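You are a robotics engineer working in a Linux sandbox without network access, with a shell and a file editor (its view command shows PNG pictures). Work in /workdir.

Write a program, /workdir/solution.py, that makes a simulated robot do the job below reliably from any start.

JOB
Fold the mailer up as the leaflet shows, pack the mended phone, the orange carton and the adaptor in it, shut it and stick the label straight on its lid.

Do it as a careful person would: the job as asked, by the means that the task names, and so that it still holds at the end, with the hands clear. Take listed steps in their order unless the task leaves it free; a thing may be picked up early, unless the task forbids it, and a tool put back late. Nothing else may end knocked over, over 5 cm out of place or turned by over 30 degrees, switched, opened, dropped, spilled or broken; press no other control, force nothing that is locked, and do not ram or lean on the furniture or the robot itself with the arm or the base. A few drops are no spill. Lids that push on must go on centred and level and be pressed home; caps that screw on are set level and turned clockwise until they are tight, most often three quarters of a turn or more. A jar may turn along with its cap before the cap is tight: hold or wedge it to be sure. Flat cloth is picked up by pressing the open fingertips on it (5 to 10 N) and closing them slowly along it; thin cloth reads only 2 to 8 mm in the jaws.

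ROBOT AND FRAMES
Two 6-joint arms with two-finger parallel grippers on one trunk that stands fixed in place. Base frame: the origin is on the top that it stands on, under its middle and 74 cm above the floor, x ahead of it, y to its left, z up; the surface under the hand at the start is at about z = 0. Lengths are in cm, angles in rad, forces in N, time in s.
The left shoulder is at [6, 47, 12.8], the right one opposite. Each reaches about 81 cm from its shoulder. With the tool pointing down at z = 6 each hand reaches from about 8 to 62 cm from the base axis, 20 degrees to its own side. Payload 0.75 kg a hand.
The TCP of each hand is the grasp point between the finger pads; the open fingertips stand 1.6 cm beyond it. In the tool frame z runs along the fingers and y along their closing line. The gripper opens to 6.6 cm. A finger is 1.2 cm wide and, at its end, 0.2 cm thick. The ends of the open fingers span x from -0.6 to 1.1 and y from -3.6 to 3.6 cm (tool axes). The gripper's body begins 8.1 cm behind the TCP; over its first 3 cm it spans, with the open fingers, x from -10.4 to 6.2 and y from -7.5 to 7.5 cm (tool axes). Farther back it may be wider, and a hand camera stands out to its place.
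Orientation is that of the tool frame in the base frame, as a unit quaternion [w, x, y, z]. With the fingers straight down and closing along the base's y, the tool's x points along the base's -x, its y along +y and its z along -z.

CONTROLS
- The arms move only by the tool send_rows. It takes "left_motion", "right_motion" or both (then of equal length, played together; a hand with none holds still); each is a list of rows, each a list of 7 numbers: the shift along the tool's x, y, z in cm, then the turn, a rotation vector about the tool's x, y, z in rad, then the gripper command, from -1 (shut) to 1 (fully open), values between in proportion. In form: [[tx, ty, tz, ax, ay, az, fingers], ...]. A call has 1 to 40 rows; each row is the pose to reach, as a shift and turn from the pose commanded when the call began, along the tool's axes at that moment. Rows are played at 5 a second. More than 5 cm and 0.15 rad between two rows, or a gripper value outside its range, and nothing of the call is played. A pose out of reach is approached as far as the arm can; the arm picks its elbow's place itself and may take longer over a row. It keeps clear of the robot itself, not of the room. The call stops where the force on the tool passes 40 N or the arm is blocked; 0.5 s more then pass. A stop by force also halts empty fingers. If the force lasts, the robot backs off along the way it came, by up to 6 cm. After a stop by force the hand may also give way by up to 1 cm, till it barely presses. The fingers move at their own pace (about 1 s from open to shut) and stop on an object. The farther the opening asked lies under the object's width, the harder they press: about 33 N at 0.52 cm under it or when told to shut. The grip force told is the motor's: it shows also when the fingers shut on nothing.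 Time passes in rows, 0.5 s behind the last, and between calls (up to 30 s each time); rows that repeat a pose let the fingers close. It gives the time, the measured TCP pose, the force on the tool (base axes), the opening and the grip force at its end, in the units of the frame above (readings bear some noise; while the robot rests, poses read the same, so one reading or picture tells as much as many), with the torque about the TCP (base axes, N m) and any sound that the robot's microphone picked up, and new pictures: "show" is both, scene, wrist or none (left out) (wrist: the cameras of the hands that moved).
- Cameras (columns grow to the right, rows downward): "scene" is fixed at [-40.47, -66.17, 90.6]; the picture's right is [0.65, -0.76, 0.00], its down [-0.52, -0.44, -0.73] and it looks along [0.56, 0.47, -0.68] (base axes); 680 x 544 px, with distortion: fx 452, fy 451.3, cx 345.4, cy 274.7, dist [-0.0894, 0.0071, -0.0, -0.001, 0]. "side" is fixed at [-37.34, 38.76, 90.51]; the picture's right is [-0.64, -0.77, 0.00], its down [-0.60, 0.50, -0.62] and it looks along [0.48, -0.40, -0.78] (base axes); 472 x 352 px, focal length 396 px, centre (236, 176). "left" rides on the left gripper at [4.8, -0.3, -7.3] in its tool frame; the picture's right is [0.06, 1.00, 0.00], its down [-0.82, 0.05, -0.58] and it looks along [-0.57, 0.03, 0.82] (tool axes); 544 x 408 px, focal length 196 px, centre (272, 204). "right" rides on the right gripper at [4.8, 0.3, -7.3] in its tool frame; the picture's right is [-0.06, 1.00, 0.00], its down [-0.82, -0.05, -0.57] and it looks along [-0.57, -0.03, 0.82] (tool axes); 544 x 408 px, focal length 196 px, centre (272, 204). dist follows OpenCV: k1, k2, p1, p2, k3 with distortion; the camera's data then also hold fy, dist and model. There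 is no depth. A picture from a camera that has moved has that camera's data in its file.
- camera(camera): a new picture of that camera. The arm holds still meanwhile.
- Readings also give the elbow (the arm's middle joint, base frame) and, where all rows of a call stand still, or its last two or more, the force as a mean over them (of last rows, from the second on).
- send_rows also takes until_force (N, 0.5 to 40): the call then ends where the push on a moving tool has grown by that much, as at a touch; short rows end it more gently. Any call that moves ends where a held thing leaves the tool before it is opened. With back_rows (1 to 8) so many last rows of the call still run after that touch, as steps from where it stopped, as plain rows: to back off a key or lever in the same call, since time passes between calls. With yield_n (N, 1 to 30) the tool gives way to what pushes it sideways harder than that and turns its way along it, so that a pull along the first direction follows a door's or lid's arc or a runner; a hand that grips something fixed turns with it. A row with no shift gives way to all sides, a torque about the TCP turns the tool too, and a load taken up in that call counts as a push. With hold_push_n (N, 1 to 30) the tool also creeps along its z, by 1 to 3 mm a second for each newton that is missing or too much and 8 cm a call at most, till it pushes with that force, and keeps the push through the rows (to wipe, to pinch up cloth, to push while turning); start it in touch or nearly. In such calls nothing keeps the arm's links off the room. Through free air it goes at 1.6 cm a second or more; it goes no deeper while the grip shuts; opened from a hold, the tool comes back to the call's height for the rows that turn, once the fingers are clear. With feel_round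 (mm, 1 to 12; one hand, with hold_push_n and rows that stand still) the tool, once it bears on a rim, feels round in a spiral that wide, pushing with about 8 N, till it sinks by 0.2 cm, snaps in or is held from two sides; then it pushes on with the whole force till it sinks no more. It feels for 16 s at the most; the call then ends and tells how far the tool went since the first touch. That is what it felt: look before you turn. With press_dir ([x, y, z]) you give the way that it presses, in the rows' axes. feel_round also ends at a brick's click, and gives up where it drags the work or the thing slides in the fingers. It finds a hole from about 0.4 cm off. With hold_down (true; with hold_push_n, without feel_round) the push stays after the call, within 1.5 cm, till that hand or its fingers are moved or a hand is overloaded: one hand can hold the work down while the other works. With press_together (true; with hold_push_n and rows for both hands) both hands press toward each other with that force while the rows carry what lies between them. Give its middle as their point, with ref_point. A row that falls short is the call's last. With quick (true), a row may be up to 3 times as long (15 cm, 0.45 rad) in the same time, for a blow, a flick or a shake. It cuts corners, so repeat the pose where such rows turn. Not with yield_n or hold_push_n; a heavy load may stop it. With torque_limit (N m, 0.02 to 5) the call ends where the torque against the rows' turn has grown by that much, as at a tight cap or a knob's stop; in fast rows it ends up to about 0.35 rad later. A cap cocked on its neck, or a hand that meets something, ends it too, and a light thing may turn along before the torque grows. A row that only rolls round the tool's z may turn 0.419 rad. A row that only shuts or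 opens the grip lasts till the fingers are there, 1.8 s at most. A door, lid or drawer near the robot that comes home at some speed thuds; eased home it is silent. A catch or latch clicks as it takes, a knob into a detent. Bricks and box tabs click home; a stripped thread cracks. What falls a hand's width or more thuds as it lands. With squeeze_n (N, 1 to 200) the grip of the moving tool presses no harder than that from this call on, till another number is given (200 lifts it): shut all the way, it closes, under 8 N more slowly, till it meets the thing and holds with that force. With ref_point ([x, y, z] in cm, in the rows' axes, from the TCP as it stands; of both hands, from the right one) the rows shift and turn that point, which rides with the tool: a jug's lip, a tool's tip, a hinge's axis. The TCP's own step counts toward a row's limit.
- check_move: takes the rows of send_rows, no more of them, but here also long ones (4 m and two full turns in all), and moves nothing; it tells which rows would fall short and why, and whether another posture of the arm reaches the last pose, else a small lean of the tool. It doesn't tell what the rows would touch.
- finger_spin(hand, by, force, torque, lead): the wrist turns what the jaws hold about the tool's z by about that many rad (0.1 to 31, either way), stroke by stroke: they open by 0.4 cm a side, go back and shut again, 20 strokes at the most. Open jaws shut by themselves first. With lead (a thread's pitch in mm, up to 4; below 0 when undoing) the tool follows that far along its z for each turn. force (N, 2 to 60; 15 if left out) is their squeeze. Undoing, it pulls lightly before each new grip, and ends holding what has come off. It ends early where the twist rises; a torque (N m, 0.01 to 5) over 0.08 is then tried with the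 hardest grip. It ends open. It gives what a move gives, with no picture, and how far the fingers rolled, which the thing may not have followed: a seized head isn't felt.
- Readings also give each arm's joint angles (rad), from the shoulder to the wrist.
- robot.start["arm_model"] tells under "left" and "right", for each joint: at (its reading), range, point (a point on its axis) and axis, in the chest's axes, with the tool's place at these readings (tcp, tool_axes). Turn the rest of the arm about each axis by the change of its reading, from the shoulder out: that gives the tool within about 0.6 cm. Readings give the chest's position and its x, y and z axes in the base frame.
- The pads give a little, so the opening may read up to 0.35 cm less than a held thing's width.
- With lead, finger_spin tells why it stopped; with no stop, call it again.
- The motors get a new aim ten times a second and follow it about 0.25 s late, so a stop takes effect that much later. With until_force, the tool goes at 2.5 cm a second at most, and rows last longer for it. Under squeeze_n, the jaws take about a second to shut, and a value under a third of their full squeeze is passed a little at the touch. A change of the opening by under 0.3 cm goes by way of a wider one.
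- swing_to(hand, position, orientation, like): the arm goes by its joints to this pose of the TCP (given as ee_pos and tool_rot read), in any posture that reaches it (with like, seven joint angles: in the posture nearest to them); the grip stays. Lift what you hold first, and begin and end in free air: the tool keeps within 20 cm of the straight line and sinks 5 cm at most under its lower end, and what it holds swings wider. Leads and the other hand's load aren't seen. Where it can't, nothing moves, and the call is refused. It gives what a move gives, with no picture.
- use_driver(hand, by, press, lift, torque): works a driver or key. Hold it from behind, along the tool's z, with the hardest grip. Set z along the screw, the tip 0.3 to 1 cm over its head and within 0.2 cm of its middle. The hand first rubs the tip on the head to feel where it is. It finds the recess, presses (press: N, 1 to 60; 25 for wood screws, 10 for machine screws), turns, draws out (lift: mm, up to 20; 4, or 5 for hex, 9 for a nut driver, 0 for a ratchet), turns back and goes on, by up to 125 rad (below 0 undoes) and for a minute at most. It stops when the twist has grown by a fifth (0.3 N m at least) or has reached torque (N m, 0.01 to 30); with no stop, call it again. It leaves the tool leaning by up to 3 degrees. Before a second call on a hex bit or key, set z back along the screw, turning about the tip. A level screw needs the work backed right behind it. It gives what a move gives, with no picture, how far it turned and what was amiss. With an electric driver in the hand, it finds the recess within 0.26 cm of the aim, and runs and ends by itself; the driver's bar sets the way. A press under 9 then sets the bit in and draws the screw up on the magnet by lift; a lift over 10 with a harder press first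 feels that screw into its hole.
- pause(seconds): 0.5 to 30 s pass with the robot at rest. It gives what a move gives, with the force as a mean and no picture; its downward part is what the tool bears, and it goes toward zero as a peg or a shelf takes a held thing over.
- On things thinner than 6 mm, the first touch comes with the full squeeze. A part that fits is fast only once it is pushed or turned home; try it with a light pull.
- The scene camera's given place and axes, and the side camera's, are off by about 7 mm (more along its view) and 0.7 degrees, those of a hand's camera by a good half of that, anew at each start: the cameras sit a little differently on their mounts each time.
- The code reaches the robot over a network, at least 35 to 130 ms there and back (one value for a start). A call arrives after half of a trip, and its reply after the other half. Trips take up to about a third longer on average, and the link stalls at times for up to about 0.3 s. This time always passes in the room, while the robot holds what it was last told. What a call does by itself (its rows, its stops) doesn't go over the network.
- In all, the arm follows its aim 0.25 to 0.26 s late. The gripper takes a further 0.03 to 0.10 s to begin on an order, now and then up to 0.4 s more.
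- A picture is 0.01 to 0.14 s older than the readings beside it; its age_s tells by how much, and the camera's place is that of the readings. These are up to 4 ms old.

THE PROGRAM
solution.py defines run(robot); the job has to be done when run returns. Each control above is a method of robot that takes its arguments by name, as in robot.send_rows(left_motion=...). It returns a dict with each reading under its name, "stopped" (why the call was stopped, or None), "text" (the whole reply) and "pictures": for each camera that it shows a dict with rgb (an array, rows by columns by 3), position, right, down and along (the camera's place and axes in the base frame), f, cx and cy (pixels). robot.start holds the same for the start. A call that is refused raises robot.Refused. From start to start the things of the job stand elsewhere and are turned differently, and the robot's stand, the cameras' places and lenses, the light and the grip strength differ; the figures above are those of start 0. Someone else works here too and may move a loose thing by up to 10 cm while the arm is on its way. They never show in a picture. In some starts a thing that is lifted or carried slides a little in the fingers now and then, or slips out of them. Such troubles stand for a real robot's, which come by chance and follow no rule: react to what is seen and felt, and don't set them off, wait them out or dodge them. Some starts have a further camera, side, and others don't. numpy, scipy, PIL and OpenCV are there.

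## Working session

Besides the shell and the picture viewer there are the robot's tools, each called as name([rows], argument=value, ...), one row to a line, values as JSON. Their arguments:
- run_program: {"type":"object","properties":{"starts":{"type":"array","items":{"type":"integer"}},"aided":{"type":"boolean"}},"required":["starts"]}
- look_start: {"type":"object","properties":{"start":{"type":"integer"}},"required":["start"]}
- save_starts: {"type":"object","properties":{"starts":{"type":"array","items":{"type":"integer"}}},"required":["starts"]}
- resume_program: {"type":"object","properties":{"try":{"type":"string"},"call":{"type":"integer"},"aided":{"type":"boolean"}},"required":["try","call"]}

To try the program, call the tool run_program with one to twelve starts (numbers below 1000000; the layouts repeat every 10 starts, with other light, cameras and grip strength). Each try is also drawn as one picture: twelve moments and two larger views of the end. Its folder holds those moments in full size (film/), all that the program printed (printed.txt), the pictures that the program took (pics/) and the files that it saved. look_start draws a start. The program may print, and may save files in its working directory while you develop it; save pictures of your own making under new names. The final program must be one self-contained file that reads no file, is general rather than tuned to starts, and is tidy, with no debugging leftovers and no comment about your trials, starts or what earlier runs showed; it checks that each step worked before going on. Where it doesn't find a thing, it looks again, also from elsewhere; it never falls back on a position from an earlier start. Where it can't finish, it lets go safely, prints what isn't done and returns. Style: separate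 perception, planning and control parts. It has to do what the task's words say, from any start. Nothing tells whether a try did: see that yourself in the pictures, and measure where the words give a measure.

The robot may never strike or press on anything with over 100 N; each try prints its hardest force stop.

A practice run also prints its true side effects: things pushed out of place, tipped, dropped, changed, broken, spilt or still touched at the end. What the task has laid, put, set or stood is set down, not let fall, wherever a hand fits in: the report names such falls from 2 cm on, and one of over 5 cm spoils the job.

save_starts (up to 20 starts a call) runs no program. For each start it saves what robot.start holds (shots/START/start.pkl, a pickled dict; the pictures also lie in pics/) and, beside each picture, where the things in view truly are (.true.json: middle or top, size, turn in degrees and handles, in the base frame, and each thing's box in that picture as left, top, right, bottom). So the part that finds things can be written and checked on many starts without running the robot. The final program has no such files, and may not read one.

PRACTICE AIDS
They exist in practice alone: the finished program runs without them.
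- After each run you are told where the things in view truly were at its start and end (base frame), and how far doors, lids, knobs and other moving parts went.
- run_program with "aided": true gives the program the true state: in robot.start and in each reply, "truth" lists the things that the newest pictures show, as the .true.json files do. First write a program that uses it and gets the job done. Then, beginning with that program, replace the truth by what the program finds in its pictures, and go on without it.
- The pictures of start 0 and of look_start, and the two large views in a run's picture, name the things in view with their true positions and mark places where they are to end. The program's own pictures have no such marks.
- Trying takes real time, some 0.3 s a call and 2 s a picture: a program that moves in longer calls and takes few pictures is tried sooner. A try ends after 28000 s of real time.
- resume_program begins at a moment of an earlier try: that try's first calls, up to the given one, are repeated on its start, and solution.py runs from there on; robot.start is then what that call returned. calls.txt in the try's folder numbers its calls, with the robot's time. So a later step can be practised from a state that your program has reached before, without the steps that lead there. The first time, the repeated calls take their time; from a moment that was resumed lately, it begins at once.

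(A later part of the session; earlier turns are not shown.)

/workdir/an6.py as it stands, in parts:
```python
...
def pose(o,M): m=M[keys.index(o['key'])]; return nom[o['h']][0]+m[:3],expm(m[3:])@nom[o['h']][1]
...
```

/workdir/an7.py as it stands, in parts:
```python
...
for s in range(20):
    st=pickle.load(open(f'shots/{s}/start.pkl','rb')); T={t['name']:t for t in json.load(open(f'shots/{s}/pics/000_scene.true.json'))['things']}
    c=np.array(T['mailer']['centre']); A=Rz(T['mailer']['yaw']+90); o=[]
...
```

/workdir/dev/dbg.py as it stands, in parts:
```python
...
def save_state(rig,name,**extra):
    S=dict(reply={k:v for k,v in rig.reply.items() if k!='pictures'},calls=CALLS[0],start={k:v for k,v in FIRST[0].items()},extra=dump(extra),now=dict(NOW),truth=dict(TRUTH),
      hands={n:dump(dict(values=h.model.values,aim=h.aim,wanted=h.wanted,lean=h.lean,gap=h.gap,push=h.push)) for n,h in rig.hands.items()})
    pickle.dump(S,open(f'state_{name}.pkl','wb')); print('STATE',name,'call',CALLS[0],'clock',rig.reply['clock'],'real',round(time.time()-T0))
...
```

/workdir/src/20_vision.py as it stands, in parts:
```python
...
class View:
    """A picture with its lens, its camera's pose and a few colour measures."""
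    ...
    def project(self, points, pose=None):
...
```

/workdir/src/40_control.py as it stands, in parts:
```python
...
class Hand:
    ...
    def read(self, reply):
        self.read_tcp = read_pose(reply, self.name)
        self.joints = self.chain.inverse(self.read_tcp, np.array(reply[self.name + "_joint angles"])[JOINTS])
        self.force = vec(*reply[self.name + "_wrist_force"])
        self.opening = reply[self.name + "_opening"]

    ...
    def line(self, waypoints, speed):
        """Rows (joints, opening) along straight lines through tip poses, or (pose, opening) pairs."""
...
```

View /workdir/pics/a.png

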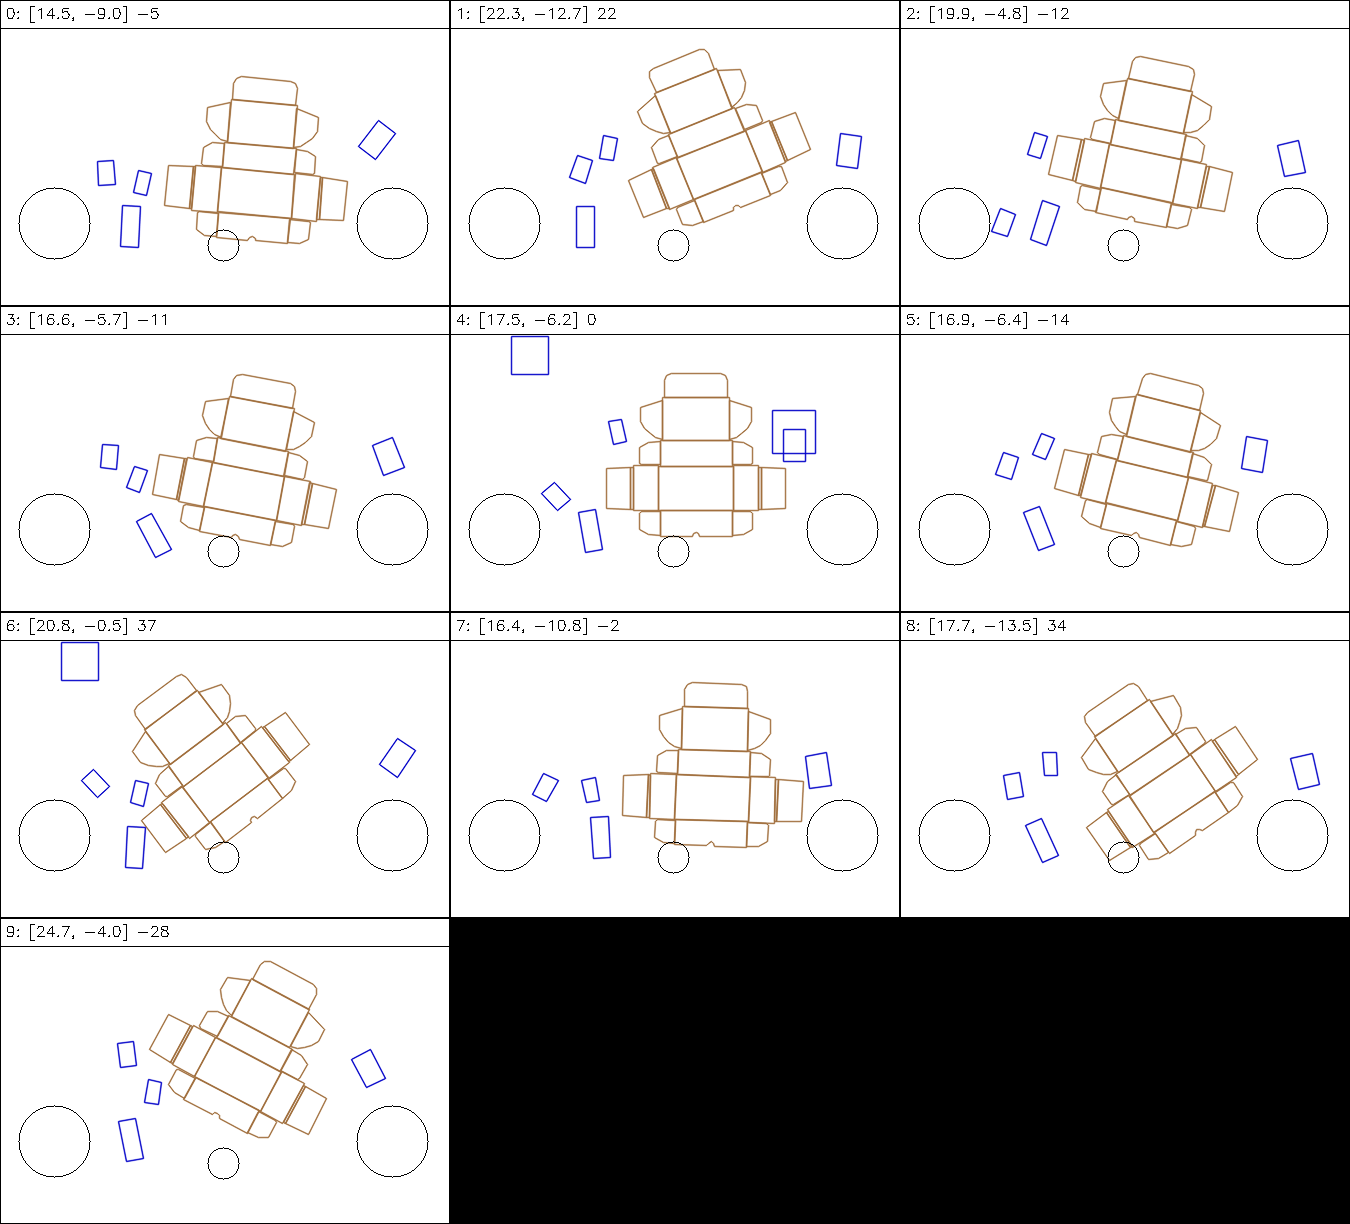

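```bash
cd /workdir; df -h . | tail -1; cat > /tmp/a.py <<'E'
exec(open('/workdir/off.py').read())
ims=[]
for n in range(10):
    row=None
    for s in (n,n+10):
        S=pickle.load(open(f'shots/{s}/start.pkl','rb'))
        for c in('scene','side'):
            v=View(S['pictures'][c],c)
            if v.pose.p[1]<0 and (row is None or c=='scene'): row=v
    v=row
    xs=np.arange(70,10,-1/6); ys=np.arange(-10,-85,-1/6)
    g=np.stack(np.broadcast_arrays(xs[:,None],ys[None,:],0),-1); p=v.project(g).astype(np.float32)
    im=cv2.remap(cv2.cvtColor(v.rgb,cv2.COLOR_RGB2BGR),p[...,0],p[...,1],cv2.INTER_LINEAR)
    for x in range(20,70,10): cv2.line(im,(0,(70-x)*6),(450,(70-x)*6),(255,255,0)); cv2.putText(im,str(x),(0,(70-x)*6),0,.4,(255,255,255))
    for y in range(-20,-85,-10): cv2.line(im,((-10-y)*6,0),((-10-y)*6,400),(255,255,0)); cv2.putText(im,str(y),((-10-y)*6,350),0,.4,(255,255,255))
    cv2.putText(im,str(n),(30,20),0,.7,(0,255,0),2); ims.append(im)
ims+=[ims[0]*0]*2
cv2.imwrite('pics/a.png',np.vstack([np.hstack(ims[i:i+4]) for i in range(0,12,4)]))
E
python3 /tmp/a.py
```

```text
/dev/vda        252G  2.5G   79G   4% /
```

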